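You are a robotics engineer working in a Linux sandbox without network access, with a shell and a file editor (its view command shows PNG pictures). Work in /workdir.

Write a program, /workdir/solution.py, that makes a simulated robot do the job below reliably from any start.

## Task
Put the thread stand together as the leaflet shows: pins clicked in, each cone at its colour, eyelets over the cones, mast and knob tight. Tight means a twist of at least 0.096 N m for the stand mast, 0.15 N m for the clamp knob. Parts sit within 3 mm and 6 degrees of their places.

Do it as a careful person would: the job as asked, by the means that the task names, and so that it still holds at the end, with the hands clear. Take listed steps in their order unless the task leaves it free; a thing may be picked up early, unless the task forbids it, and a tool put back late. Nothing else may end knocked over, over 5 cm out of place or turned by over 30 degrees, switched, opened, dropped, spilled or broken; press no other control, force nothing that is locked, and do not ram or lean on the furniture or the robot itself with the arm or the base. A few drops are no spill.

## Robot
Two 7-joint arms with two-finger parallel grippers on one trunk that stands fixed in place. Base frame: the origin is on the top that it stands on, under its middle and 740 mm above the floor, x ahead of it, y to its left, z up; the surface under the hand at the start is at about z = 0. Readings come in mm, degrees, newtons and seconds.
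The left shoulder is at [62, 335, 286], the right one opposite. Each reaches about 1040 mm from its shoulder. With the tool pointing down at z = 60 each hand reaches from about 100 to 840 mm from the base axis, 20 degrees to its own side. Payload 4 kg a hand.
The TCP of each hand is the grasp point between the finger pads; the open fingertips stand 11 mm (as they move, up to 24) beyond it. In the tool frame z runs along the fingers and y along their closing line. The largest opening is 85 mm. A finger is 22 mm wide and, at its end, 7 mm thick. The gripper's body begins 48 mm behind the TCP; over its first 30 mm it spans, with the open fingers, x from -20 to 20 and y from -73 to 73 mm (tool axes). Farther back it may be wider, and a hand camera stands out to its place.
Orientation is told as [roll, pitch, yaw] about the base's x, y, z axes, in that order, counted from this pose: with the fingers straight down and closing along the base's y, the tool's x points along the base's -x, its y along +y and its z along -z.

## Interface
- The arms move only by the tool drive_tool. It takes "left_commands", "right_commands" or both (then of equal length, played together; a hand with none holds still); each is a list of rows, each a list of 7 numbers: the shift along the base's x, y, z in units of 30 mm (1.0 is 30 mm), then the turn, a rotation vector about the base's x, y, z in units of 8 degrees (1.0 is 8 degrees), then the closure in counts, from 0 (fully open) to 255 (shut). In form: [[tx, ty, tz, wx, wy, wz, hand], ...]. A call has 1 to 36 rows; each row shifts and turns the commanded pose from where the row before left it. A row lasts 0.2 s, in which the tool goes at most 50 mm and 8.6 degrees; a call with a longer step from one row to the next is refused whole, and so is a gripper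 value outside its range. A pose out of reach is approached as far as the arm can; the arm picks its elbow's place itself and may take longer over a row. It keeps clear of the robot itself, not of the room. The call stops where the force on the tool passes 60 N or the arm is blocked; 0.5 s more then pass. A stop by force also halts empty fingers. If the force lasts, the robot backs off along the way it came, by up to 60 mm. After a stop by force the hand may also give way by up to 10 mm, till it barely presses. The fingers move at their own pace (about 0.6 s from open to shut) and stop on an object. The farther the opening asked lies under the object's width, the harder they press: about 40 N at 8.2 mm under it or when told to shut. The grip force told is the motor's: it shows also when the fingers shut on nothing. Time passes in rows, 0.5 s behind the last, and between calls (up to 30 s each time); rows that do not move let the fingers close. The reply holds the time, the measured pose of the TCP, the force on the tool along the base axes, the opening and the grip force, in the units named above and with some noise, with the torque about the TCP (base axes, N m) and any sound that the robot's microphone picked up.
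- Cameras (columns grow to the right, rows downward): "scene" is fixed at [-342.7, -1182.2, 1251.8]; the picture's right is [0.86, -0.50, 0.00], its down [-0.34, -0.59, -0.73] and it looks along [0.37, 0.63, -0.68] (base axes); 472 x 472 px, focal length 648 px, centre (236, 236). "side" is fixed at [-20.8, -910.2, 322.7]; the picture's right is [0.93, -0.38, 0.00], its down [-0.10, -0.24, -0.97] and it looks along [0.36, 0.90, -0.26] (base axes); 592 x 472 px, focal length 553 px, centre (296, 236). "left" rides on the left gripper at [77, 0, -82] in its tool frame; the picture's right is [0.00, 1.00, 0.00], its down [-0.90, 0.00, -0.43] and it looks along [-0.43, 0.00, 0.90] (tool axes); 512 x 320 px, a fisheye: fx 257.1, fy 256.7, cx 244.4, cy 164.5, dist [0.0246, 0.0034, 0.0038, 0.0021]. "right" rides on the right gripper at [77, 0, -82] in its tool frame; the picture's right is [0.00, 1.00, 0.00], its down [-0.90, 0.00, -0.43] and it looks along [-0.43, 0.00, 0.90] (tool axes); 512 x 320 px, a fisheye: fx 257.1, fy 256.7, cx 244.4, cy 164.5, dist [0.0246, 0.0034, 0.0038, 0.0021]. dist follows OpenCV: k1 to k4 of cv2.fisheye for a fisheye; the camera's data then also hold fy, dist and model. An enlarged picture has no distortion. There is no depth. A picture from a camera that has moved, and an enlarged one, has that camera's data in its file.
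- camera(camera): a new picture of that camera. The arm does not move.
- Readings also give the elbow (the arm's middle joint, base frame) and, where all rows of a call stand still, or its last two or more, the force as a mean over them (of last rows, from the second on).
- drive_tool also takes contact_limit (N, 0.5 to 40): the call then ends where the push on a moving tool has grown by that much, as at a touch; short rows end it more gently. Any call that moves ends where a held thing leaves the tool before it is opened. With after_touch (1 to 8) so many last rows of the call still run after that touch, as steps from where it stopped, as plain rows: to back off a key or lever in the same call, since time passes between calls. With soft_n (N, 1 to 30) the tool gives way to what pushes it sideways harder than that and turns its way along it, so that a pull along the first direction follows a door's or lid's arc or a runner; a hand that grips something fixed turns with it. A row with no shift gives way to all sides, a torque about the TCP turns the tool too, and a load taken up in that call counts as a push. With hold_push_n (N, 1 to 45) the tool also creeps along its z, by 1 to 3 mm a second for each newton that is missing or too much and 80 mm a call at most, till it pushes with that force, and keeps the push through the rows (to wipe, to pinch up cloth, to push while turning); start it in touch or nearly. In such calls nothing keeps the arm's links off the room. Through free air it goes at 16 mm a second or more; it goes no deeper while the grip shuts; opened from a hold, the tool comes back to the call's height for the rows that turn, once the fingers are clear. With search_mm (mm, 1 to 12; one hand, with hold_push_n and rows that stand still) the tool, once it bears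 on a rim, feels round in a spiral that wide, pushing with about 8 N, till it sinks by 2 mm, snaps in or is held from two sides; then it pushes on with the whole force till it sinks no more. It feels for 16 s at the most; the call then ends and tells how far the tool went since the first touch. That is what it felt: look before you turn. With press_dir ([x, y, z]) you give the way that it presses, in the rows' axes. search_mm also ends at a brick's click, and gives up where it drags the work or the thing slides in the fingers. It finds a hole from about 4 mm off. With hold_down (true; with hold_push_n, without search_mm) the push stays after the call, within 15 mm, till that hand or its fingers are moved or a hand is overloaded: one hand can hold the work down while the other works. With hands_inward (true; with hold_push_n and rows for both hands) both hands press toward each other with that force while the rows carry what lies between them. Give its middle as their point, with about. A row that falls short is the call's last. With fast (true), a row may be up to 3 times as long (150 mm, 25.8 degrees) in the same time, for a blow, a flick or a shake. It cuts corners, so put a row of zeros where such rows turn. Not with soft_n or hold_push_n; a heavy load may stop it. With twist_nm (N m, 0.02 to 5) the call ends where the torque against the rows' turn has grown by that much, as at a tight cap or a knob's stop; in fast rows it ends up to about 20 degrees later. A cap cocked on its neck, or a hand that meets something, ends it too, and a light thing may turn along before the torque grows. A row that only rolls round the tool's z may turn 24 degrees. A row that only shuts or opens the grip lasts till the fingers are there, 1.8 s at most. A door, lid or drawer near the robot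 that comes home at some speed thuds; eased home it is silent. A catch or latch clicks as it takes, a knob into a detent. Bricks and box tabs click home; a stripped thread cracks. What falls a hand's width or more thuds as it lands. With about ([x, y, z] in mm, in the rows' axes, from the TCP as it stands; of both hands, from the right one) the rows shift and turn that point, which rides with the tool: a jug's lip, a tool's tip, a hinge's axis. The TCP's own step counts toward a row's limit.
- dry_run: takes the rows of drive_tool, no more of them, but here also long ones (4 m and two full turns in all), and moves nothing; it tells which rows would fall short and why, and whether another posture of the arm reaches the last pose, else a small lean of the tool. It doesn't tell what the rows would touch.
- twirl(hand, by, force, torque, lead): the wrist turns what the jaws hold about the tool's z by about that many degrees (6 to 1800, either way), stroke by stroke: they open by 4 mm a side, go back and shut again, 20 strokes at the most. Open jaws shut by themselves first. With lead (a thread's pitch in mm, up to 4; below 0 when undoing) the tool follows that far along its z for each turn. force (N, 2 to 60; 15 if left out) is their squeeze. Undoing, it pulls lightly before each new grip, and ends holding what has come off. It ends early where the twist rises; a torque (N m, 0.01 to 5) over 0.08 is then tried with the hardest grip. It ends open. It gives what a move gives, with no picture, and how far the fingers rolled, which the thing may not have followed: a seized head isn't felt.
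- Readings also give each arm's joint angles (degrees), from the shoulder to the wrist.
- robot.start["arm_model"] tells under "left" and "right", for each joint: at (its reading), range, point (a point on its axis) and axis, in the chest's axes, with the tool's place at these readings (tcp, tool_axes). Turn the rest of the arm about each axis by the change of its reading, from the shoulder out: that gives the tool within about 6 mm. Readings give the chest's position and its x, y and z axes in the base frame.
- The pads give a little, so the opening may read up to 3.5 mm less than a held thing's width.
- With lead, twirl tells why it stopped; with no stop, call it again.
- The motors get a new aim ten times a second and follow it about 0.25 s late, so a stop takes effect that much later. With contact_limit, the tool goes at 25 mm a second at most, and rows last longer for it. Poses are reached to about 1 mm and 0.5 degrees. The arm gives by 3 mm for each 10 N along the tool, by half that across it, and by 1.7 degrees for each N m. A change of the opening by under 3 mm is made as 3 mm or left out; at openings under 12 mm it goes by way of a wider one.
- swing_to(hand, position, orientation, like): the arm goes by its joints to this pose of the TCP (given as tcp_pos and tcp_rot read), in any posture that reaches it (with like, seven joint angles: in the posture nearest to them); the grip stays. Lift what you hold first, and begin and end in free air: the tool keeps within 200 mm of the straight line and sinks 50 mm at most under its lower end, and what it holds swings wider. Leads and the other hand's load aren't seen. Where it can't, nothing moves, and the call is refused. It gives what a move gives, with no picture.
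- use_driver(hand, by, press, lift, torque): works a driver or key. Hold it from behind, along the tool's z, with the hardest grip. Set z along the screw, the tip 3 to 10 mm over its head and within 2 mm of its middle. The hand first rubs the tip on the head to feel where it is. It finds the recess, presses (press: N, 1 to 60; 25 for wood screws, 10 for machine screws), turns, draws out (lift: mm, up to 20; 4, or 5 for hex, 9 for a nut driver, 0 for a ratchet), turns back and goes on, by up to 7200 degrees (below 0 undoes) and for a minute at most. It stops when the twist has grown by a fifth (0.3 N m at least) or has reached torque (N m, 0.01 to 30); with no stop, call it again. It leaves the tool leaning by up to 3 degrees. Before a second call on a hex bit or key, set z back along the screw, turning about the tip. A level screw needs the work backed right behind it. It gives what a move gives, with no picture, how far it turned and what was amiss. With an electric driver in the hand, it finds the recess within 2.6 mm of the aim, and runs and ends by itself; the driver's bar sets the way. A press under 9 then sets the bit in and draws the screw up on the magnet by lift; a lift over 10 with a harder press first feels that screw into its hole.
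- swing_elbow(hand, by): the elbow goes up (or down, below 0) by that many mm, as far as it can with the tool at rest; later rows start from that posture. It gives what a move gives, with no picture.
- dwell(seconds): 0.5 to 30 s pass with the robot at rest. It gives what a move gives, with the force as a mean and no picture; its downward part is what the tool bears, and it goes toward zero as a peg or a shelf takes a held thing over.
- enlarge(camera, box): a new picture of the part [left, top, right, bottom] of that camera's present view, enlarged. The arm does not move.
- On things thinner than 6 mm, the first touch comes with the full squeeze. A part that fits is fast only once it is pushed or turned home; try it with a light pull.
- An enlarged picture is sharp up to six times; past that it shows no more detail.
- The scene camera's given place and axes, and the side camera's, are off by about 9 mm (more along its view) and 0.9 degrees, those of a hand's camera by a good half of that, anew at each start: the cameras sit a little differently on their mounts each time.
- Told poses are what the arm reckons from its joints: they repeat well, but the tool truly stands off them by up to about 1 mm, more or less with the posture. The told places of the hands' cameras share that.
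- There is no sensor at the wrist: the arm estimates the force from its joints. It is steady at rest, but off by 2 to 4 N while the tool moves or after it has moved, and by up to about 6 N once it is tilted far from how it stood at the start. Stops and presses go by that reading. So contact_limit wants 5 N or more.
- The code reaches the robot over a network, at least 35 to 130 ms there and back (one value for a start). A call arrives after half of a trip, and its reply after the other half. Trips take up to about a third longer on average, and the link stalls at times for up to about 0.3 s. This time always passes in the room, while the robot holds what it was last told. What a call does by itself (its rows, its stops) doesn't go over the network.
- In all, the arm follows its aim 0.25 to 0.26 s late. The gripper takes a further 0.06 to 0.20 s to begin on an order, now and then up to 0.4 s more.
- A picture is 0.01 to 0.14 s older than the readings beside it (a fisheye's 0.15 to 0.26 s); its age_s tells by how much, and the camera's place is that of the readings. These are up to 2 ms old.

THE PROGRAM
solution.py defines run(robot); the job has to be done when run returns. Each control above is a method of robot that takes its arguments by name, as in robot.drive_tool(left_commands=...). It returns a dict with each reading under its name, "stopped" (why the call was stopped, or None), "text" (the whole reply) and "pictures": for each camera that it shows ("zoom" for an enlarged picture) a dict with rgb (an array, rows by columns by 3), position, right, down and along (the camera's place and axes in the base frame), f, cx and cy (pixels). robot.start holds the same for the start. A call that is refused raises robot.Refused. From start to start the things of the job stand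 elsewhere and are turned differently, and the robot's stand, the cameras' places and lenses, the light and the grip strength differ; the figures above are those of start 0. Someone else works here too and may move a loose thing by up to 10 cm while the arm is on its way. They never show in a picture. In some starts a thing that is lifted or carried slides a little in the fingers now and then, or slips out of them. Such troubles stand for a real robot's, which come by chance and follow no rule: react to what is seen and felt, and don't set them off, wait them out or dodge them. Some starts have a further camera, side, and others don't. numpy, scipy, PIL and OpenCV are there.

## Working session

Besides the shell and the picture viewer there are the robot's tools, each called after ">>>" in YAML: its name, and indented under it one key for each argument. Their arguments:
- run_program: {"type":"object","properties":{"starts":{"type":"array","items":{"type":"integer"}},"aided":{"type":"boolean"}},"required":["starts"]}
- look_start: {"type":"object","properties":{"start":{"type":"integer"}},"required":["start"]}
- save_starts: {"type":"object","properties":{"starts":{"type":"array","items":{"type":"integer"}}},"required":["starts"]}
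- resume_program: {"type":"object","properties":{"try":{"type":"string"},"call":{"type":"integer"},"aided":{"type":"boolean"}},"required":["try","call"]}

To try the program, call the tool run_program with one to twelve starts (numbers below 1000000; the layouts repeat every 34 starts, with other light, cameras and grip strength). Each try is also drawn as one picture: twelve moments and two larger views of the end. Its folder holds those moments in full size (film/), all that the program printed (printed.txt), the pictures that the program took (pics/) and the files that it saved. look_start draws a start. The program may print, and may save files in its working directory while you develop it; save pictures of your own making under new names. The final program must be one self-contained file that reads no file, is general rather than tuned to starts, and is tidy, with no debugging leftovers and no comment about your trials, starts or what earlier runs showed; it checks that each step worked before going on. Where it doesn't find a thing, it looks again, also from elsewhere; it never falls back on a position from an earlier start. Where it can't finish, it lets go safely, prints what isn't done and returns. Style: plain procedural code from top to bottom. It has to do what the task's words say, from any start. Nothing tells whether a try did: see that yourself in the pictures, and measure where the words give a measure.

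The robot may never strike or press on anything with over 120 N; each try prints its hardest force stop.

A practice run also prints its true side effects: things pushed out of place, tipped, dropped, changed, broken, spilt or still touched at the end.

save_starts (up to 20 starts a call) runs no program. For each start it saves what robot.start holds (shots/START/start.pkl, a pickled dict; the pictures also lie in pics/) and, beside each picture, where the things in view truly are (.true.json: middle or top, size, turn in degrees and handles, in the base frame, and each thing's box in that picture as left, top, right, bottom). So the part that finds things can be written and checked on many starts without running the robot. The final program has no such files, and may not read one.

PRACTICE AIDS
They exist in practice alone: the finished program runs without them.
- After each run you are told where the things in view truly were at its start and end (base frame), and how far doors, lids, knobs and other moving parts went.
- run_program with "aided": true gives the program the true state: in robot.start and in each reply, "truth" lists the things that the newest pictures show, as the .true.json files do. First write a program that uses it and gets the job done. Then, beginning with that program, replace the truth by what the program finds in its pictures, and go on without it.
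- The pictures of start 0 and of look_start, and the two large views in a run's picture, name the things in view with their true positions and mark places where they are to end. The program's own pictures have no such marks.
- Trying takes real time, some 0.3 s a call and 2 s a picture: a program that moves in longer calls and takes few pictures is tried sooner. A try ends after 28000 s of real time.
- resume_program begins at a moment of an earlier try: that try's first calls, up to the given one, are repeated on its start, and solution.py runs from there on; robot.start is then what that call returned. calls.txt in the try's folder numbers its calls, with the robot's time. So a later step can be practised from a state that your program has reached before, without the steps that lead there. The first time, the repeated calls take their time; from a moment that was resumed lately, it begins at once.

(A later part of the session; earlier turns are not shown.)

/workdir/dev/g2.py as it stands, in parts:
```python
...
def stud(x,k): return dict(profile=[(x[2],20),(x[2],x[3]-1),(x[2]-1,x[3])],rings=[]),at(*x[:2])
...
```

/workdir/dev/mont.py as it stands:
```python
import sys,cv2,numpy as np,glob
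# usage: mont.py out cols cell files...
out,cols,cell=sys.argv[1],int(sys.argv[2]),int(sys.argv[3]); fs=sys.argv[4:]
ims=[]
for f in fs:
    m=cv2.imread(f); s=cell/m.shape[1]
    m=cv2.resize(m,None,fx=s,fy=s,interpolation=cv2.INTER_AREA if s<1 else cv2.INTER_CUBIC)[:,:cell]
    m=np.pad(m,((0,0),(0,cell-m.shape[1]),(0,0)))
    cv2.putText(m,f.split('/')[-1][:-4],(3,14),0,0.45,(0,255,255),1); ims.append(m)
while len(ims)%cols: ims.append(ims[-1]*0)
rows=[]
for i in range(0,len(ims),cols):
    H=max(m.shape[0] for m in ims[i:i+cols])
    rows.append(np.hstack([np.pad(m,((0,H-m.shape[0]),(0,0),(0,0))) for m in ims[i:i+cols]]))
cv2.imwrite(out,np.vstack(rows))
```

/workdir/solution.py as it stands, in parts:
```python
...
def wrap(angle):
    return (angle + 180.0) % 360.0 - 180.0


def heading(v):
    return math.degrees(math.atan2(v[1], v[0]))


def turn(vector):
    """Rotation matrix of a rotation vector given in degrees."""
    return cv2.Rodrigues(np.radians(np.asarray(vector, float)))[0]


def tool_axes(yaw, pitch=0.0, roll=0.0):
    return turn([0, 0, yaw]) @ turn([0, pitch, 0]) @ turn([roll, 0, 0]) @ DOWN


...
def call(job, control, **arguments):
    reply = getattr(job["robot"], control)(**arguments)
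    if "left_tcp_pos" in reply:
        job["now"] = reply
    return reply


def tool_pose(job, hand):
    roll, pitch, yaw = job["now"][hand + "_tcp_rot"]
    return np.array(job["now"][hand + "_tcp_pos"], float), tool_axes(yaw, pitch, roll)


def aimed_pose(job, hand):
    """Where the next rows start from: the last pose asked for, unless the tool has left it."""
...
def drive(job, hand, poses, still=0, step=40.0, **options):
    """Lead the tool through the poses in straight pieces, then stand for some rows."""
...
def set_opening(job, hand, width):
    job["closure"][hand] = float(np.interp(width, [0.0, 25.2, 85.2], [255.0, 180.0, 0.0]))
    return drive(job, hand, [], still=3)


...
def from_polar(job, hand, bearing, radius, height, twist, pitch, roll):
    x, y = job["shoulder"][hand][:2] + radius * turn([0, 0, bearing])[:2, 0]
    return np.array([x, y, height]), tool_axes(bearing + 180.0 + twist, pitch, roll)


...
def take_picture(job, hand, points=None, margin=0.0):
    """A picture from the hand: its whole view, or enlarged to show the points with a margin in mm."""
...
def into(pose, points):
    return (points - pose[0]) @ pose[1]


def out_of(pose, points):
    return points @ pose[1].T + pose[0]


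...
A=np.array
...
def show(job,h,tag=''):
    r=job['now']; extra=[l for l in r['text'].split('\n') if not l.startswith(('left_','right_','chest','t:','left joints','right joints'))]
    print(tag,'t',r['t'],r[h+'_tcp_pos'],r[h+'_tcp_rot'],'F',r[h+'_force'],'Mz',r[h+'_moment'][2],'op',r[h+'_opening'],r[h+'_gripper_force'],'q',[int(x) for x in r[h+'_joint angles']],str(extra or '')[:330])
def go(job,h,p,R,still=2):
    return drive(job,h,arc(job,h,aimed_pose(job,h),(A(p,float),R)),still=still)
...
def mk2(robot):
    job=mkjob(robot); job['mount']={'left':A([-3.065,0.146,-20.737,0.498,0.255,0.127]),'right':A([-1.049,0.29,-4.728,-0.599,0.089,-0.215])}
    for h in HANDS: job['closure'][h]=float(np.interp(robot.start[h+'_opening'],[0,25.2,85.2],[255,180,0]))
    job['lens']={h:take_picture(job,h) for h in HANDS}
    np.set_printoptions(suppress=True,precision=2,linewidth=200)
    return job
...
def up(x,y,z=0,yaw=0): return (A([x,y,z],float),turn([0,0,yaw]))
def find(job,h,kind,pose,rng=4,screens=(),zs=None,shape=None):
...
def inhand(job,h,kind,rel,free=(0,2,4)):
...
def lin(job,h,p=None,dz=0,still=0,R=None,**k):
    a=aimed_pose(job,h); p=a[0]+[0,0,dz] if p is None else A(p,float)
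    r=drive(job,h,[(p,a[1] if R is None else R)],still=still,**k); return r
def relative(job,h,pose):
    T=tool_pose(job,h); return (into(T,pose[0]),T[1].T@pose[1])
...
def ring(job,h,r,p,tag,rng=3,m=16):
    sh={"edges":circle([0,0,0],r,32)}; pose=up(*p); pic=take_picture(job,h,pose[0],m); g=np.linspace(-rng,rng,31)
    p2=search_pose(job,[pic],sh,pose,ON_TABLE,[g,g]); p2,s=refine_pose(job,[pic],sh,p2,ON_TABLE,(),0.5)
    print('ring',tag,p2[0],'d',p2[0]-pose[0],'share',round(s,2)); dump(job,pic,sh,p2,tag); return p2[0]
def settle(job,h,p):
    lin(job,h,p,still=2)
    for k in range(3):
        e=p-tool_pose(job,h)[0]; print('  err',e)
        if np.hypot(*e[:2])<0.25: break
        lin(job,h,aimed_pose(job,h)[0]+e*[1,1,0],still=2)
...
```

```bash
cd /workdir && cut -c1-260 runs/013_start2/log.txt; tail -1 runs/013_start2/calls.txt; python dev/mont.py tmp/m.png 6 260 runs/013_start2/o*.jpg $(ls runs/013_start2/pics/*.png | tail -2)
```

```text
find insert [204.48 189.56   0.  ] 0.0 d [0.48 0.56 0.  ] share 1.0
at ins t 136.4 [204.5, 188.6, 98.6] [0.1, -0.2, 130.0] F [0.0, -0.5, -0.7] Mz -0.06 op 50.4 0.1 q [3, 17, -49, 144, 30, 26, -29] ['left hand out of reach, approached as far as the arm can: row 2 (row 2: joint 4 at its end (1 is at the shoulder); short by 32.0 
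closed t 138.3 [204.6, 188.6, 98.6] [0.0, -0.2, 130.0] F [0.0, -0.3, -0.6] Mz -0.06 op 0.0 21.1 q [3, 17, -49, 144, 30, 26, -29] 
lift t 139.5 [205.1, 189.8, 128.3] [0.0, -0.1, 130.0] F [0.4, -1.7, -2.3] Mz -0.2 op 0.0 21.2 q [-9, 11, -60, 141, 18, 33, -15] 
inhand insert prior [-0.47 -0.52 98.6 ] [-0.  0. -1.] fit [ -1.11  -0.38 100.39] tilt [ 1.1 -0.5] share 0.05
ring pintop [321.8  -38.29 105.  ] d [0.84 1.4  0.  ] share 1.0
ring inshole [320.71 -35.12 154.8 ] d [-0.7   2.86  0.  ] share 0.22
in tool [-3.49  0.16 54.61]
inhand insert prior [ -1.11  -0.38 100.39] [ 0.02 -0.01 -1.  ] fit [-0.72 -0.55 99.84] tilt [ 0.59 -0.48] share 0.09
  err [ 0.21 -0.89  0.33]
  err [-0.59 -0.09  0.53]
  err [0.01 0.61 0.63]
above t 149.4 [320.0, -39.2, 208.2] [-0.2, -0.1, 90.3] F [0.1, -1.2, 0.3] Mz -0.17 op 0.0 20.8 q [19, 36, -57, 92, 32, 69, 5] 
down t 151.8 [321.0, -38.2, 190.7] [0.1, 0.1, 90.0] F [-0.9, -0.3, 0.4] Mz -0.07 op 0.0 21.0 q [19, 38, -58, 94, 34, 67, 4] 
down2 t 155.3 [320.6, -39.7, 128.5] [0.0, 0.1, 90.0] F [-0.9, -0.3, 1.2] Mz -0.11 op 0.0 21.2 q [22, 42, -53, 99, 39, 58, 0] ["stopped in row 15 (left hand): the force on the tool changed by as much as was asked; the commanded pose now lies on the row's line, 
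rel t 157.1 [320.6, -38.6, 128.3] [0.0, 0.1, 89.9] F [-0.8, -1.5, 0.0] Mz -0.13 op 50.4 0.0 q [21, 42, -53, 99, 39, 58, 0] 
ins z [320.96 -39.69  43.  ]
find cone [476.52 304.18   0.  ] 0.0 d [0.52 1.18 0.  ] share 0.88
at cone t 164.6 [476.2, 304.9, 97.5] [0.1, 0.1, 89.9] F [-0.8, -1.3, -0.3] Mz -0.08 op 66.4 0.0 q [-32, 44, -55, 107, 45, 53, 44] 
closed t 166.2 [476.2, 305.2, 97.6] [0.0, 0.1, 89.9] F [-1.0, -1.3, 0.0] Mz -0.08 op 42.8 27.1 q [-32, 44, -55, 107, 45, 53, 44] 
lift t 167.3 [476.1, 304.9, 127.7] [0.0, 0.1, 89.9] F [-0.7, -0.7, -1.6] Mz -0.21 op 42.8 26.5 q [-34, 41, -58, 106, 42, 57, 47] 
inhand cone prior [ 0.85 -0.32 97.6 ] [ 0.  0. -1.] fit [ 0.46 -0.43 98.28] tilt [ 0.22 -0.08] share 0.93
inhand cone prior [ 0.46 -0.43 98.28] [ 0. -0. -1.] fit [ 0.56 -0.35 98.24] tilt [0.17 0.02] share 0.93
  err [ 0.35 -1.13  0.14]
  err [-0.15  0.27  0.14]
  err [-0.15  0.27  0.14]
above t 176.6 [322.0, -37.2, 207.5] [0.1, -0.2, 90.0] F [-1.2, -0.6, -2.0] Mz -0.15 op 42.8 27.2 q [19, 36, -57, 92, 32, 69, 6] 
down t 181.8 [321.5, -37.4, 126.2] [0.1, -0.2, 90.0] F [-0.7, -0.1, -0.5] Mz -0.19 op 42.8 26.6 q [22, 42, -52, 99, 39, 58, 0] ["stopped in row 23 (left hand): the force on the tool changed by as much as was asked; the commanded pose now lies on the row's line
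cone z [321.68 -37.62  27.96]
rel t 183.2 [321.5, -37.3, 126.1] [0.1, -0.2, 90.0] F [-0.7, -0.2, 0.4] Mz -0.18 op 60.1 0.1 q [22, 42, -52, 99, 39, 58, 0] 
find mast [ 495.7  -304.16    6.  ] 0.0 d [0.7  0.34 0.  ] share 0.75
at mast t 193.9 [495.1, -304.0, 188.5] [-0.1, 0.1, 180.0] F [-0.6, 1.2, 1.2] Mz 0.07 op 40.0 0.1 q [2, 24, -1, 99, 0, 56, -3] 
closed t 195.5 [495.0, -304.0, 188.4] [-0.1, 0.1, -180.0] F [-0.7, 1.1, 0.7] Mz 0.06 op 16.0 26.6 q [2, 24, -1, 99, 0, 56, -3] 
lift t 196.8 [495.0, -304.4, 228.8] [-0.1, 0.1, -180.0] F [0.3, 1.0, -0.6] Mz -0.19 op 16.0 26.9 q [1, 21, -1, 94, 0, 63, -3] 
inhand mast prior [  0.38   0.48 182.4 ] [ 0. -0. -1.] fit [ -0.2    1.   182.96] tilt [ 0.14 -0.39] share 0.95
find stud [376.65  81.    20.  ] 0.0 d [-0.31  0.69  0.  ] share 0.97
ring studtop [376.58  80.97  34.  ] d [-0.38  0.66  0.  ] share 1.0
inhand mast prior [  0.38   0.48 182.4 ] [ 0. -0. -1.] fit [ -0.29   0.17 182.86] tilt [ 0.16 -0.31] share 0.88
  err [-0.22  0.05 -0.84]
above t 204.9 [376.9, 80.8, 220.7] [-0.1, 0.1, -129.8] F [-1.0, 1.0, 0.3] Mz -0.01 op 16.0 27.5 q [41, 33, -17, 78, 10, 69, -10] 
down t 208.0 [376.7, 80.6, 207.5] [-0.1, 0.1, -129.8] F [-0.5, 1.7, 1.7] Mz 0.01 op 16.0 26.3 q [41, 34, -17, 79, 10, 67, -10] ["stopped in row 12 (right hand): the force on the tool changed by as much as was asked; the commanded pose now lies on the row's lin
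foot [376.6   80.72  24.64]
143 208.0 s enlarge
```

View /workdir/tmp/m.png

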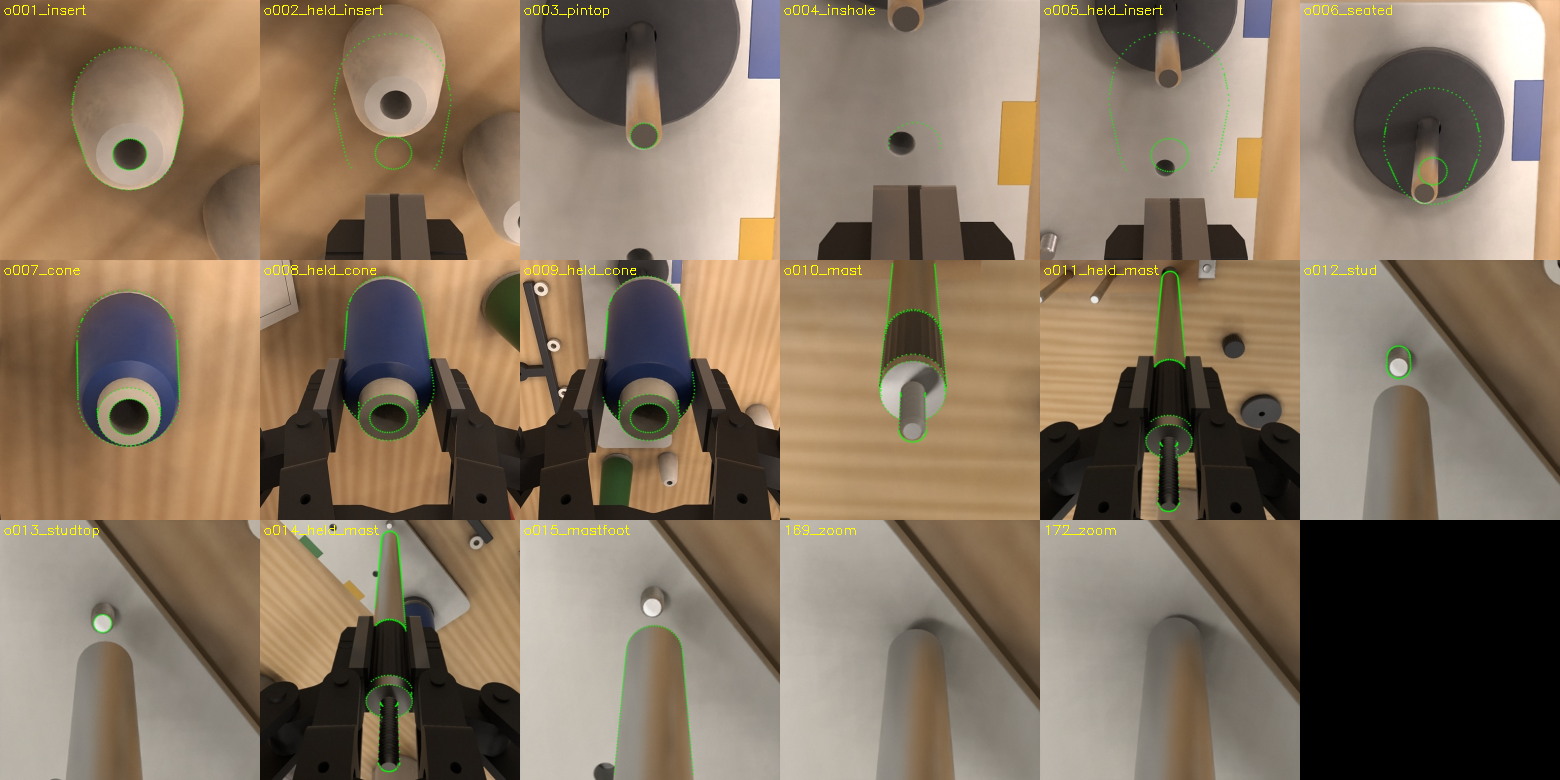

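```bash
cd /workdir
cat > dev/e9.py <<'E'
def run(robot):
    job=mk2(robot); h='right'; job['closure'][h]=255; base=up(320.96,80.31,0,-90); stud=out_of(base,A([0,56,20.]))
    show(job,h,'start')
    for k in range(4):
        r=call(job,'twirl',hand=h,by=900,force=20,torque=0.15,lead=1.25); show(job,h,'twirl'); print(r['text']); print([k for k in r.keys()])
        take_picture(job,h,stud,22)
        if 'twist' in r['text'] and k>0: break
E
cat src/*.py dev/harness[012].py dev/e9.py > solution.py
```

```text
(no output)
```

>>> resume_program:
  try: "013_start2"
  call: 143
  aided: true

```text
start 2: the program ran to its end; ended at 323 s after 6 calls; force stops 0; side effects: none; picture: runs/014_start2/film.png
truly, at the start (base frame, mm): stand base middle [335.0, 80.0, 17.0], turned -90.0 degrees; felt pad middle [290.0, -293.0, 5.0], turned -124.0 degrees; cone insert middle [204.0, 188.0, 22.0], turned -39.0 degrees; thread cone middle [366.0, 535.0, 54.0], turned 103.0 degrees; felt pad middle [625.0, -297.0, 5.0], turned 156.0 degrees; cone insert middle [154.0, 277.0, 22.0], turned 62.0 degrees; thread cone middle [366.0, 306.0, 54.0], turned 84.0 degrees; felt pad middle [354.0, -183.0, 5.0], turned -168.0 degrees; cone insert middle [196.0, 123.0, 22.0], turned -46.0 degrees; thread cone middle [163.0, 434.0, 54.0], turned -14.0 degrees; felt pad middle [285.0, -439.0, 5.0], turned -68.0 degrees; cone insert middle [280.0, 294.0, 22.0], turned 51.0 degrees; thread cone middle [476.0, 302.0, 54.0], turned 166.0 degrees; guide bar middle [470.0, 108.0, 5.0], turned -87.0 degrees; spool pin middle [495.0, -110.0, 56.0], turned 0.0 degrees; spool pin middle [495.0, -155.0, 56.0], turned 0.0 degrees
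truly, at the end (base frame, mm): stand base middle [335.0, 80.0, 17.0], turned -90.0 degrees; felt pad middle [290.0, -293.0, 5.0], turned -124.0 degrees; cone insert middle [204.0, 188.0, 22.0], turned -39.0 degrees; thread cone middle [366.0, 535.0, 54.0], turned 103.0 degrees; felt pad middle [625.0, -297.0, 5.0], turned 156.0 degrees; cone insert middle [154.0, 277.0, 22.0], turned 62.0 degrees; thread cone middle [366.0, 306.0, 54.0], turned 84.0 degrees; felt pad middle [321.0, -40.0, 25.0], turned -140.0 degrees; cone insert middle [145.0, 191.0, 22.0], turned -39.0 degrees; thread cone middle [163.0, 434.0, 54.0], turned -14.0 degrees; felt pad middle [285.0, -439.0, 5.0], turned -68.0 degrees; cone insert middle [280.0, 294.0, 22.0], turned 51.0 degrees; thread cone middle [321.0, -39.0, 83.0], turned 167.0 degrees; guide bar middle [470.0, 108.0, 5.0], turned -87.0 degrees; spool pin middle [321.0, -40.0, 55.0], turned -39.0 degrees; spool pin middle [495.0, -155.0, 56.0], turned 0.0 degrees
```

```bash
cd /workdir && cut -c1-460 runs/014_start2/log.txt | grep -v '^left_\|^chest\|^right_'; cat runs/014_start2/calls.txt | tail -12; python dev/mont.py tmp/m.png 4 300  $(ls runs/014_start2/pics/*zoom.png | tail -4)
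```

```text
start t 208.0 [376.6, 80.5, 207.5] [-0.1, 0.1, -129.8] F [-0.5, 1.7, 1.7] Mz 0.03 op 16.0 27.2 q [41, 34, -17, 79, 10, 67, -10] ['7.43 times; it has an f, cx and cy of its own']
twirl t 270.4 [376.9, 80.0, 205.5] [0.2, -0.4, 49.9] F [-2.1, 1.1, -0.1] Mz -0.13 op 24.8 0.0 q [73, 35, 37, 81, -22, 69, -164] ['fingers rolled: 900.0', 'strokes: 6']
t: 270.4
fingers rolled: 900.0
strokes: 6
['stopped', 'text', 't', 'left_tcp_pos', 'left_tcp_rot', 'left_force', 'left_mean force', 'left_moment', 'left_opening', 'left_gripper_force', 'left_joint angles', 'left_elbow', 'right_tcp_pos', 'right_tcp_rot', 'right_force', 'right_mean force', 'right_moment', 'right_opening', 'right_gripper_force', 'right_joint angles', 'right_elbow', 'chest position', 'chest axes', 'fingers rolled', 'strokes', 'truth', 'pictures']
twirl t 322.8 [377.4, 80.5, 204.1] [-0.2, -1.0, 105.6] F [0.1, 0.5, -0.3] Mz 0.14 op 24.8 0.1 q [68, 34, 28, 81, -17, 67, -112] ['fingers rolled: 522.0', 'strokes: 5', 'stopped: the twist at the wrist rose to the torque asked for']
t: 322.8
fingers rolled: 522.0
strokes: 5
stopped: the twist at the wrist rose to the torque asked for
['stopped', 'text', 't', 'left_tcp_pos', 'left_tcp_rot', 'left_force', 'left_mean force', 'left_moment', 'left_opening', 'left_gripper_force', 'left_joint angles', 'left_elbow', 'right_tcp_pos', 'right_tcp_rot', 'right_force', 'right_mean force', 'right_moment', 'right_opening', 'right_gripper_force', 'right_joint angles', 'right_elbow', 'chest position', 'chest axes', 'fingers rolled', 'strokes', 'truth', 'pictures']
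138 203.4 s enlarge
139 203.6 s enlarge
140 204.9 s drive_tool
141 205.0 s enlarge
142 208.0 s drive_tool
143 208.0 s enlarge
144 208.1 s camera
145 208.2 s camera
146 270.4 s twirl
147 270.4 s enlarge
148 322.8 s twirl
149 322.9 s enlarge
```

View /workdir/tmp/m.png

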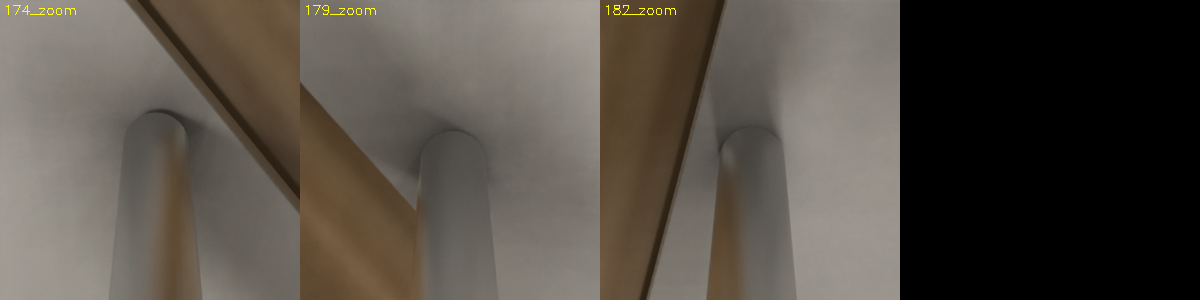

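```bash
cd /workdir && cat > dev/e10.py <<'E'
def run(robot):
    job=mk2(robot); h='right'; job['closure'][h]=float(np.interp(24.8,[0,25.2,85.2],[255,180,0]))
    p,R=tool_pose(job,h); go(job,h,p,tool_axes(260)); show(job,h,'back')
    set_opening(job,h,0); show(job,h,'closed')
    for k in range(24):
        p,R=aimed_pose(job,h); lin(job,h,R=turn([0,0,-3])@R,still=3); r=job['now']; print(k,r[h+'_tcp_rot'][2],r[h+'_moment'],r[h+'_force'],[l for l in r['text'].split('\n') if 'heard' in l])
    set_opening(job,h,25); show(job,h,'open')
E
cat src/*.py dev/harness[012].py dev/e10.py > solution.py
```

```text
(no output)
```

>>> resume_program:
  try: "014_start2"
  call: 148
  aided: true

```text
start 2: the program ran to its end; ended at 363 s after 29 calls; force stops 0; side effects: none; picture: runs/015_start2/film.png
truly, at the start (base frame, mm): stand base middle [335.0, 80.0, 17.0], turned -90.0 degrees; felt pad middle [290.0, -293.0, 5.0], turned -124.0 degrees; cone insert middle [204.0, 188.0, 22.0], turned -39.0 degrees; thread cone middle [366.0, 535.0, 54.0], turned 103.0 degrees; felt pad middle [625.0, -297.0, 5.0], turned 156.0 degrees; cone insert middle [154.0, 277.0, 22.0], turned 62.0 degrees; thread cone middle [366.0, 306.0, 54.0], turned 84.0 degrees; felt pad middle [354.0, -183.0, 5.0], turned -168.0 degrees; cone insert middle [196.0, 123.0, 22.0], turned -46.0 degrees; thread cone middle [163.0, 434.0, 54.0], turned -14.0 degrees; felt pad middle [285.0, -439.0, 5.0], turned -68.0 degrees; cone insert middle [280.0, 294.0, 22.0], turned 51.0 degrees; thread cone middle [476.0, 302.0, 54.0], turned 166.0 degrees; guide bar middle [470.0, 108.0, 5.0], turned -87.0 degrees; spool pin middle [495.0, -110.0, 56.0], turned 0.0 degrees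; spool pin middle [495.0, -155.0, 56.0], turned 0.0 degrees
truly, at the end (base frame, mm): stand base middle [335.0, 80.0, 17.0], turned -90.0 degrees; felt pad middle [290.0, -293.0, 5.0], turned -124.0 degrees; cone insert middle [204.0, 188.0, 22.0], turned -39.0 degrees; thread cone middle [366.0, 535.0, 54.0], turned 103.0 degrees; felt pad middle [625.0, -297.0, 5.0], turned 156.0 degrees; cone insert middle [154.0, 277.0, 22.0], turned 62.0 degrees; thread cone middle [366.0, 306.0, 54.0], turned 84.0 degrees; felt pad middle [321.0, -40.0, 25.0], turned -140.0 degrees; cone insert middle [145.0, 191.0, 22.0], turned -39.0 degrees; thread cone middle [163.0, 434.0, 54.0], turned -14.0 degrees; felt pad middle [285.0, -439.0, 5.0], turned -68.0 degrees; cone insert middle [280.0, 294.0, 22.0], turned 51.0 degrees; thread cone middle [322.0, -39.0, 83.0], turned 167.0 degrees; guide bar middle [470.0, 108.0, 5.0], turned -87.0 degrees; spool pin middle [495.0, -155.0, 56.0], turned 0.0 degrees; spool pin middle [495.0, -200.0, 56.0], turned 0.0 degrees
```

```bash
cd /workdir && cut -c1-260 runs/015_start2/log.txt
```

```text
back t 327.9 [377.0, 81.0, 204.2] [0.0, 0.2, -99.9] F [-0.6, 1.5, 1.8] Mz 0.01 op 24.8 0.0 q [47, 33, -8, 80, 5, 66, 23] 
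closed t 329.4 [377.1, 80.9, 204.2] [0.0, 0.2, -99.9] F [-0.2, 1.5, 1.8] Mz 0.04 op 16.0 27.4 q [46, 33, -8, 80, 5, 66, 23] 
0 -102.5 [-0.14, 0.06, 0.17] [-0.4, 1.2, 1.6] []
1 -105.6 [-0.16, 0.09, -0.09] [-0.8, 0.5, 1.1] []
2 -108.4 [-0.1, -0.02, 0.18] [-0.6, 1.3, 0.4] []
3 -111.5 [-0.11, -0.02, 0.0] [-1.1, 0.4, 0.3] []
4 -114.5 [-0.24, -0.04, 0.22] [-2.2, -0.5, 0.7] []
5 -117.4 [-0.01, -0.04, 0.18] [-1.9, -0.8, 0.6] []
6 -120.6 [-0.14, 0.14, 0.39] [-1.5, -0.2, 1.3] []
7 -123.3 [-0.15, 0.06, 0.29] [-1.0, -1.2, 1.5] []
8 -126.6 [-0.06, 0.16, 0.02] [-0.6, -0.6, 2.0] []
9 -129.5 [-0.08, 0.2, 0.18] [0.8, 1.8, 1.5] []
10 -132.5 [0.09, 0.32, 0.14] [-0.1, 0.1, 1.4] []
11 -135.8 [0.21, 0.28, -0.14] [0.0, 0.1, 0.5] []
12 -138.6 [-0.07, 0.09, 0.02] [-1.1, -1.4, 0.7] []
13 -141.5 [-0.03, 0.17, 0.09] [-0.6, -0.5, 0.0] []
14 -144.3 [0.11, 0.19, 0.13] [-2.0, -1.7, 1.0] []
15 -147.0 [0.02, 0.28, 0.28] [-2.7, -0.3, 0.5] []
16 -150.6 [-0.07, 0.06, 0.18] [-3.4, -0.5, 0.2] []
17 -153.4 [-0.02, -0.22, 0.08] [-1.2, 1.3, -0.2] []
18 -156.4 [-0.08, -0.14, -0.02] [-1.8, 0.6, -0.1] []
19 -159.6 [0.13, -0.07, 0.12] [-1.7, 1.1, -0.4] []
20 -162.5 [0.14, 0.05, 0.18] [-1.6, 0.5, 0.1] []
21 -165.6 [0.29, 0.02, 0.17] [-4.1, 0.0, 0.2] []
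22 -168.3 [0.08, -0.2, 0.39] [-3.2, 2.5, 0.0] []
23 -171.4 [0.09, -0.2, 0.24] [-1.4, 1.7, -0.2] []
open t 363.5 [377.1, 80.2, 204.2] [-0.1, -0.2, -171.9] F [-1.6, 1.2, -0.2] Mz 0.05 op 24.8 0.0 q [56, 33, 8, 80, -5, 66, -40] 
```

```bash
cd /workdir
cat > dev/e11.py <<'E'
def run(robot):
    job=mk2(robot); h='right'; base=up(320.96,80.31,0,-90); stud=out_of(base,A([0,56,20.]))
    lin(job,h,dz=110); go(job,h,*from_polar(job,h,-10,300,400,0,0,0))
    h='left'; bar=up(470+25.75,108+1.3,0,-87); go(job,h,[470,108,300],tool_axes(183)); go(job,h,[470,108,150],tool_axes(183)); set_opening(job,h,40)
    bar=find(job,h,'bar',bar,4); R=tool_axes(heading(bar[1][:,1])+180)
    lin(job,h,out_of(bar,A([0,-24.3,50])),R=R,still=2); c=ring(job,h,3.4,bar[0]+[0,0,9.7],'hub')
    lin(job,h,out_of(bar,A([0,-24.3,26])),R=R,still=2); show(job,h,'at bar'); set_opening(job,h,0); show(job,h,'closed'); rel=relative(job,h,bar)
    lin(job,h,dz=30,step=10); show(job,h,'lift'); r2=inhand(job,h,'bar',rel); lin(job,h,dz=280)
    go(job,h,stud+[-24,0,330],tool_axes(180)); 
    base=find(job,h,'base',base,3); stud=out_of(base,A([0,56,20.]))
    m=find(job,h,'mast',up(*stud),3,zs=(150,222)); t=ring(job,h,2.3,stud+[0,0,222],'masttop')
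    T=tool_pose(job,h); c=ring(job,h,3.4,out_of(T,out_of(rel,A([0,0,9.7]))),'hubheld'); r=into(T,c); print('hub in tool',r,out_of(rel,A([0,0,9.7])))
    r2=inhand(job,h,'bar',r2); print('bar yaw in tool',heading(r2[1][:,0]),heading(rel[1][:,0]))
    R=turn([0,0,wrap(heading(base[1][:,0])-heading((T[1]@r2[1])[:,0]))])@aimed_pose(job,h)[1]; lin(job,h,R=R)
    settle(job,h,t+[0,0,13]-R@r); show(job,h,'above'); take_picture(job,h,t,22)
    r_=lin(job,h,dz=-30,step=2,contact_limit=6); show(job,h,'down'); print('hub top',out_of(tool_pose(job,h),r)); take_picture(job,h,t,22)
    set_opening(job,h,30); lin(job,h,dz=90,still=2); 
    b=find(job,h,'bar',up(*stud[:2],220,-90),3)
    go(job,h,*from_polar(job,h,10,300,450,0,0,0))
    h='right'; go(job,h,[374,-400,150],tool_axes(180)); set_opening(job,h,50); k=find(job,h,'knob',up(374,-400),30); k=find(job,h,'knob',k,3)
    lin(job,h,k[0]+[0,0,28]); show(job,h,'at knob'); set_opening(job,h,0); show(job,h,'closed'); rel=relative(job,h,k)
    lin(job,h,dz=30,step=10); show(job,h,'lift'); r2=inhand(job,h,'knob',rel); lin(job,h,dz=280)
    go(job,h,stud+[0,0,320],tool_axes(230)); t=ring(job,h,2.3,stud+[0,0,222],'masttop'); r2=inhand(job,h,'knob',rel); T=tool_pose(job,h)
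    settle(job,h,t+[0,0,3]-T[1]@r2[0]); show(job,h,'above')
    lin(job,h,dz=-18,step=1.5,contact_limit=6); show(job,h,'down'); print('foot',out_of(tool_pose(job,h),r2[0])); take_picture(job,h,t,32)
E
cat src/*.py dev/harness[012].py dev/e11.py > solution.py; tail -1 runs/015_start2/calls.txt
```

```text
177 363.5 s drive_tool
```

>>> resume_program:
  try: "015_start2"
  call: 177
  aided: true

```text
start 2: the program ran to its end; ended at 423 s after 51 calls; force stops 0; side effects: ts knob is still touched; picture: runs/016_start2/film.png
truly, at the start (base frame, mm): stand base middle [335.0, 80.0, 17.0], turned -90.0 degrees; felt pad middle [290.0, -293.0, 5.0], turned -124.0 degrees; cone insert middle [204.0, 188.0, 22.0], turned -39.0 degrees; thread cone middle [366.0, 535.0, 54.0], turned 103.0 degrees; felt pad middle [625.0, -297.0, 5.0], turned 156.0 degrees; cone insert middle [154.0, 277.0, 22.0], turned 62.0 degrees; thread cone middle [366.0, 306.0, 54.0], turned 84.0 degrees; felt pad middle [354.0, -183.0, 5.0], turned -168.0 degrees; cone insert middle [196.0, 123.0, 22.0], turned -46.0 degrees; thread cone middle [163.0, 434.0, 54.0], turned -14.0 degrees; felt pad middle [285.0, -439.0, 5.0], turned -68.0 degrees; cone insert middle [280.0, 294.0, 22.0], turned 51.0 degrees; thread cone middle [476.0, 302.0, 54.0], turned 166.0 degrees; guide bar middle [470.0, 108.0, 5.0], turned -87.0 degrees; spool pin middle [495.0, -110.0, 56.0], turned 0.0 degrees; spool pin middle [495.0, -155.0, 56.0], turned 0.0 degrees
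truly, at the end (base frame, mm): stand base middle [335.0, 80.0, 17.0], turned -90.0 degrees; felt pad middle [290.0, -293.0, 5.0], turned -124.0 degrees; cone insert middle [204.0, 188.0, 22.0], turned -39.0 degrees; thread cone middle [366.0, 535.0, 54.0], turned 103.0 degrees; felt pad middle [625.0, -297.0, 5.0], turned 156.0 degrees; cone insert middle [154.0, 277.0, 22.0], turned 62.0 degrees; thread cone middle [366.0, 306.0, 54.0], turned 84.0 degrees; felt pad middle [321.0, -40.0, 25.0], turned -140.0 degrees; cone insert middle [145.0, 191.0, 22.0], turned -39.0 degrees; thread cone middle [163.0, 434.0, 54.0], turned -14.0 degrees; felt pad middle [285.0, -439.0, 5.0], turned -68.0 degrees; cone insert middle [280.0, 294.0, 22.0], turned 51.0 degrees; thread cone middle [322.0, -39.0, 83.0], turned 167.0 degrees; guide bar middle [352.0, 80.0, 223.0], turned -90.0 degrees; spool pin middle [495.0, -155.0, 56.0], turned 0.0 degrees; spool pin middle [495.0, -200.0, 56.0], turned 0.0 degrees
```

```bash
cd /workdir && cut -c1-260 runs/016_start2/log.txt; tail -1 runs/016_start2/calls.txt; python dev/mont.py tmp/m.png 6 260 runs/016_start2/o*.jpg $(ls runs/016_start2/pics/*.png | tail -1)
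```

```text
find bar [496.6  111.11   0.  ] -86.78 d [0.85 1.81 0.  ] share 0.97
ring hub [496.03 111.21   9.7 ] d [-0.57  0.1   0.  ] share 1.0
at bar t 378.4 [471.8, 109.6, 26.3] [0.1, -0.1, -177.0] F [-0.3, 0.6, 0.5] Mz -0.23 op 40.0 0.2 q [8, 47, -30, 101, 35, 41, -61] 
closed t 380.0 [471.7, 109.6, 26.3] [0.1, -0.1, -177.0] F [-0.3, 0.8, 0.8] Mz -0.21 op 14.0 27.0 q [8, 47, -30, 101, 35, 40, -61] 
lift t 381.1 [472.0, 109.8, 56.5] [0.1, -0.1, -177.0] F [-0.4, -1.5, -0.6] Mz -0.17 op 14.0 27.3 q [7, 44, -32, 100, 32, 44, -59] 
inhand bar prior [24.99 -0.25 26.26] [-0.  0. -1.] fit [23.83 -1.08 27.51] tilt [-0.94 -0.23] share 0.96
find base [322.29  81.27   0.  ] -89.86 d [1.33 0.96 0.  ] share 0.85
find mast [378.51  81.76  20.  ] 0.0 d [0.22 0.36 0.  ] share 0.76
ring masttop [378.09  81.62 242.  ] d [-0.2   0.21  0.  ] share 0.81
ring hubheld [377.11  81.21 333.04] d [-0.36  0.78  0.  ] share 1.0
hub in tool [24.61 -1.01 16.56] [24.97 -0.23 16.56]
inhand bar prior [23.83 -1.08 27.51] [-0.02 -0.   -1.  ] fit [24.28 -0.89 27.31] tilt [-1.12 -0.19] share 0.92
bar yaw in tool 89.7778081732439 89.77667629459376
  err [ 0.28 -0.66 -0.14]
  err [-0.12  0.74  0.16]
  err [ 0.18 -0.66  0.26]
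above t 391.4 [353.5, 79.8, 271.2] [0.0, 0.0, -180.0] F [-0.2, -0.5, 0.4] Mz -0.23 op 14.0 26.7 q [5, 18, -46, 97, 14, 70, -55] 
down t 395.1 [353.8, 80.2, 246.8] [0.0, 0.0, -180.0] F [0.1, -0.9, 0.2] Mz -0.18 op 14.0 26.9 q [5, 20, -47, 100, 16, 66, -56] ["stopped in row 15 (left hand): the force on the tool changed by as much as was asked; the commanded pose now lies on the row's line
hub top [378.41  81.21 230.24]
find bar [381.28  81.9  220.  ] -90.14 d [2.99 0.49 0.  ] share 0.45
find knob [ 398.34 -385.29    0.  ] 0.0 d [24.34 14.71  0.  ] share 0.68
find knob [ 398.43 -385.31    0.  ] 0.0 d [ 0.09 -0.02  0.  ] share 0.7
at knob t 406.9 [398.1, -384.1, 27.1] [0.4, 0.0, -179.9] F [0.0, 1.6, 0.2] Mz 0.08 op 50.1 0.1 q [1, 34, 14, 126, -21, 20, 30] 
closed t 408.5 [398.0, -384.1, 27.3] [0.4, 0.0, -179.9] F [0.1, 1.6, 0.1] Mz 0.09 op 25.6 26.8 q [1, 34, 14, 126, -21, 20, 30] 
lift t 409.7 [398.2, -384.4, 57.9] [0.4, 0.1, -179.9] F [-1.0, 1.3, 0.1] Mz -0.04 op 25.6 26.7 q [4, 30, 17, 125, -18, 26, 28] 
inhand knob prior [ 0.43  1.02 27.31] [ 0.    0.01 -1.  ] fit [-1.01  0.26 28.29] tilt [-0.4  -5.45] share 0.87
ring masttop [377.4   80.75 242.  ] d [-0.89 -0.66  0.  ] share 0.88
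inhand knob prior [ 0.43  1.02 27.31] [ 0.    0.01 -1.  ] fit [-1.36 -0.33 28.29] tilt [0.03 1.54] share 0.92
  err [-0.13  0.64 -1.01]
  err [-0.23  0.54 -1.01]
  err [-0.03 -0.96 -0.61]
above t 421.0 [378.6, 80.9, 273.8] [-0.1, 0.1, -129.9] F [-0.7, 2.6, -0.2] Mz -0.02 op 25.6 26.4 q [54, 30, 3, 71, -2, 77, 0] 
down t 423.1 [379.0, 81.3, 269.6] [-0.1, 0.3, -129.9] F [-1.0, 2.2, 0.4] Mz -0.04 op 25.6 26.7 q [54, 30, 3, 72, -1, 76, 0] ["stopped in row 7 (right hand): the force on the tool changed by as much as was asked; the commanded pose now lies on the row's line, a
foot [377.93  80.61 241.31]
228 423.1 s enlarge
```

View /workdir/tmp/m.png

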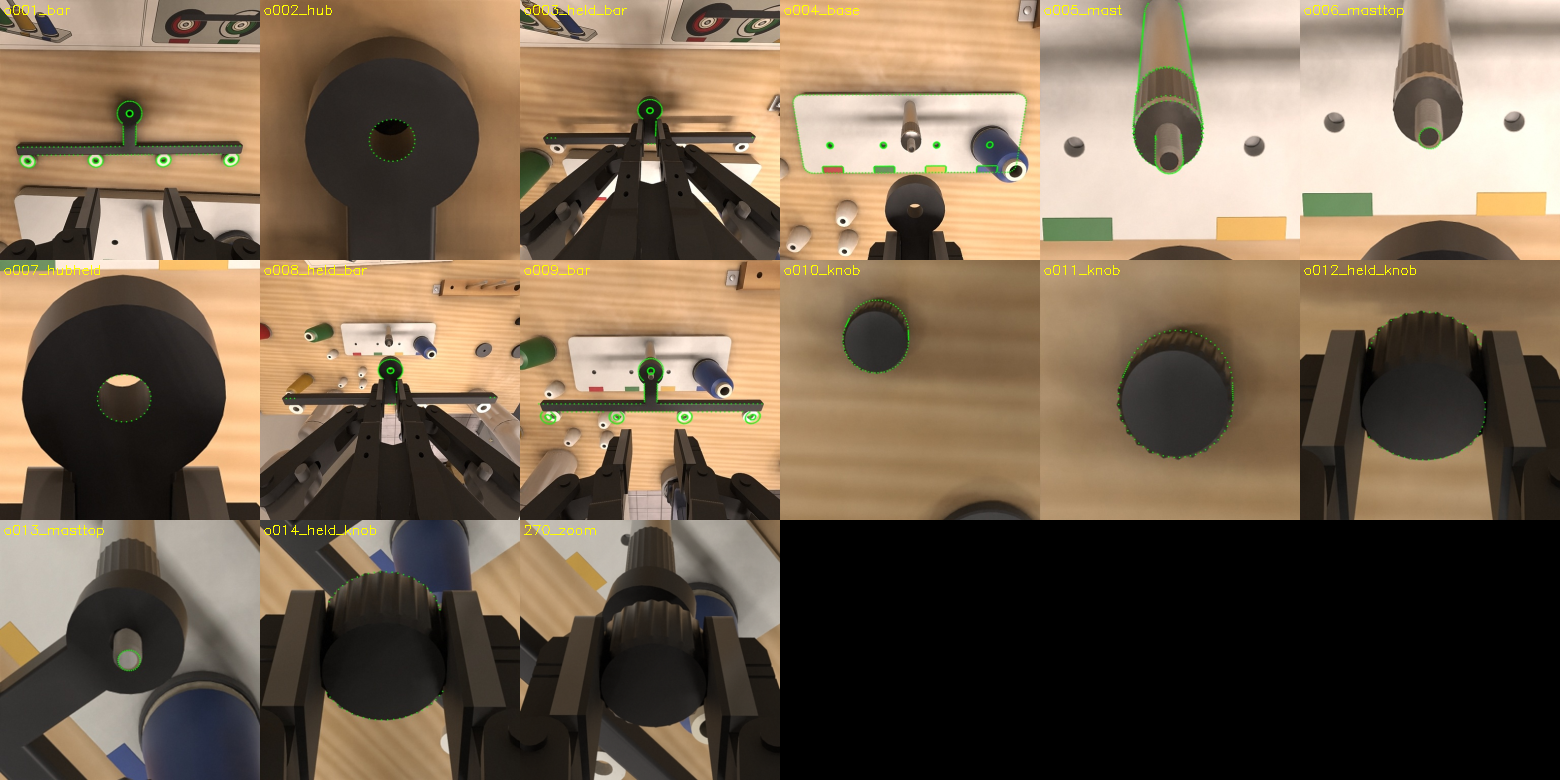

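```bash
cd /workdir
cat > dev/e12.py <<'E'
def run(robot):
    job=mk2(robot); h='right'; job['closure'][h]=255; base=up(320.96,80.31,0,-90); stud=out_of(base,A([0,56,20.]))
    show(job,h,'start')
    drive(job,h,[],still=4,hold_push_n=6,search_mm=4); show(job,h,'search')
    lin(job,h,dz=-10,step=1.5,contact_limit=6); show(job,h,'down'); take_picture(job,h,stud+[0,0,220],32)
    for k in range(6):
        r=call(job,'twirl',hand=h,by=450,force=20,torque=0.22,lead=1.0); show(job,h,'twirl'); print([(t['centre'],t['yaw'],t['tilt']) for t in call(job,'camera',camera='scene')['truth'] if 'bar' in t['name']])
        take_picture(job,h,stud+[0,0,220],32)
        if 'stopped:' in r['text']: break
    lin(job,h,dz=80); go(job,h,stud+[-30,0,340],tool_axes(180)); b=find(job,h,'bar',up(*stud[:2],220,-90),3)
E
cat src/*.py dev/harness[012].py dev/e12.py > solution.py
```

```text
(no output)
```

>>> resume_program:
  try: "016_start2"
  call: 228
  aided: true

```text
start 2: the program ran to its end; ended at 620 s after 23 calls; force stops 0; side effects: none; picture: runs/017_start2/film.png
truly, at the start (base frame, mm): stand base middle [335.0, 80.0, 17.0], turned -90.0 degrees; felt pad middle [290.0, -293.0, 5.0], turned -124.0 degrees; cone insert middle [204.0, 188.0, 22.0], turned -39.0 degrees; thread cone middle [366.0, 535.0, 54.0], turned 103.0 degrees; felt pad middle [625.0, -297.0, 5.0], turned 156.0 degrees; cone insert middle [154.0, 277.0, 22.0], turned 62.0 degrees; thread cone middle [366.0, 306.0, 54.0], turned 84.0 degrees; felt pad middle [354.0, -183.0, 5.0], turned -168.0 degrees; cone insert middle [196.0, 123.0, 22.0], turned -46.0 degrees; thread cone middle [163.0, 434.0, 54.0], turned -14.0 degrees; felt pad middle [285.0, -439.0,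 5.0], turned -68.0 degrees; cone insert middle [280.0, 294.0, 22.0], turned 51.0 degrees; thread cone middle [476.0, 302.0, 54.0], turned 166.0 degrees; guide bar middle [470.0, 108.0, 5.0], turned -87.0 degrees; spool pin middle [495.0, -110.0, 56.0], turned 0.0 degrees; spool pin middle [495.0, -155.0, 56.0], turned 0.0 degrees
truly, at the end (base frame, mm): stand base middle [399.0, 91.0, 17.0], turned -90.0 degrees; felt pad middle [290.0, -293.0, 5.0], turned -124.0 degrees; cone insert middle [204.0, 188.0, 22.0], turned -39.0 degrees; thread cone middle [366.0, 535.0, 54.0], turned 103.0 degrees; felt pad middle [625.0, -297.0, 5.0], turned 156.0 degrees; cone insert middle [154.0, 277.0, 22.0], turned 62.0 degrees; thread cone middle [366.0, 306.0, 54.0], turned 84.0 degrees; felt pad middle [384.0, -29.0, 25.0], turned -140.0 degrees; cone insert middle [145.0, 191.0, 22.0], turned -39.0 degrees; thread cone middle [163.0, 434.0, 54.0], turned -14.0 degrees; felt pad middle [285.0, -439.0, 5.0], turned -68.0 degrees; cone insert middle [280.0, 294.0, 22.0], turned 51.0 degrees; thread cone middle [389.0, -21.0, 83.0], turned 83.0 degrees; guide bar middle [449.0, 115.0, 225.0], turned 159.0 degrees; spool pin middle [384.0, -28.0, 55.0], turned -34.0 degrees; spool pin middle [495.0, -155.0, 56.0], turned 0.0 degrees
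```

```bash
cd /workdir && R=$(ls -d runs/* | tail -1); echo $R; cut -c1-300 $R/log.txt; tail -1 $R/calls.txt; python dev/mont.py tmp/m.png 5 300 $(ls $R/pics/*zoom.png | tail -7) $R/o*.jpg
```

```text
runs/017_start2
start t 423.1 [378.9, 81.2, 269.3] [-0.1, 0.3, -129.9] F [-0.9, 2.3, 0.4] Mz -0.06 op 25.6 27.2 q [54, 30, 3, 72, -1, 76, 0] ['4.03 times; it has an f, cx and cy of its own']
search t 427.1 [377.7, 80.9, 263.2] [0.0, -0.1, -129.9] F [-1.5, 1.3, 0.9] Mz 0.06 op 25.6 26.9 q [54, 30, 3, 73, -1, 76, 0] ['the right tool went since the first touch: [-1.5, 0.0, -6.1]', 'stopped in row 4 (right hand): it sank and bears again, or is held from two sides; the commanded pose is now 
down t 428.6 [377.8, 80.9, 263.2] [0.0, -0.1, -129.9] F [-1.8, 1.1, 1.0] Mz 0.06 op 25.6 27.3 q [54, 30, 3, 73, -1, 76, 0] ["stopped in row 4 (right hand): the force on the tool changed by as much as was asked; the commanded pose now lies on the row's line, as far along as the tool got"]
twirl t 462.4 [377.2, 81.2, 262.2] [0.2, -0.5, 140.2] F [-0.7, 1.0, 0.1] Mz 0.14 op 38.7 0.0 q [59, 30, 12, 73, -7, 76, -86] ['fingers rolled: 450.0', 'strokes: 4']
[([352.0, 80.0, 223.0], -90.0, 9)]
twirl t 497.4 [377.1, 80.5, 260.6] [0.3, 0.2, 49.7] F [-0.8, 1.3, -0.5] Mz -0.19 op 38.7 0.2 q [68, 32, 29, 74, -15, 77, -170] ['fingers rolled: 450.0', 'strokes: 4']
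[([352.0, 80.0, 223.0], -91.0, 9)]
twirl t 541.2 [377.7, 80.6, 259.7] [0.0, -0.8, 139.7] F [-0.9, 1.0, -0.5] Mz 0.18 op 38.7 0.0 q [58, 30, 12, 74, -7, 75, -86] ['fingers rolled: 450.0', 'strokes: 4']
[([354.0, 90.0, 223.0], -115.0, 6)]
twirl t 575.5 [377.7, 80.8, 258.4] [0.7, -0.2, 49.9] F [-1.0, 2.2, 1.1] Mz 0.13 op 38.7 0.0 q [68, 32, 28, 74, -16, 76, -169] ['fingers rolled: 450.0', 'strokes: 4']
[([385.0, 105.0, 225.0], 161.0, 3)]
twirl t 615.5 [377.7, 80.0, 257.3] [0.1, -1.1, 99.7] F [-1.7, 1.3, 0.5] Mz 0.18 op 38.7 0.0 q [63, 30, 21, 75, -11, 75, -122] ['fingers rolled: 332.0', 'strokes: 4', 'stopped: the twist at the wrist rose to the torque asked for']
[([385.0, 104.0, 225.0], 161.0, 0)]
find bar [379.65  77.5  220.  ] -91.31 d [ 2.69 -2.81  0.  ] share 0.19
251 619.9 s enlarge
```

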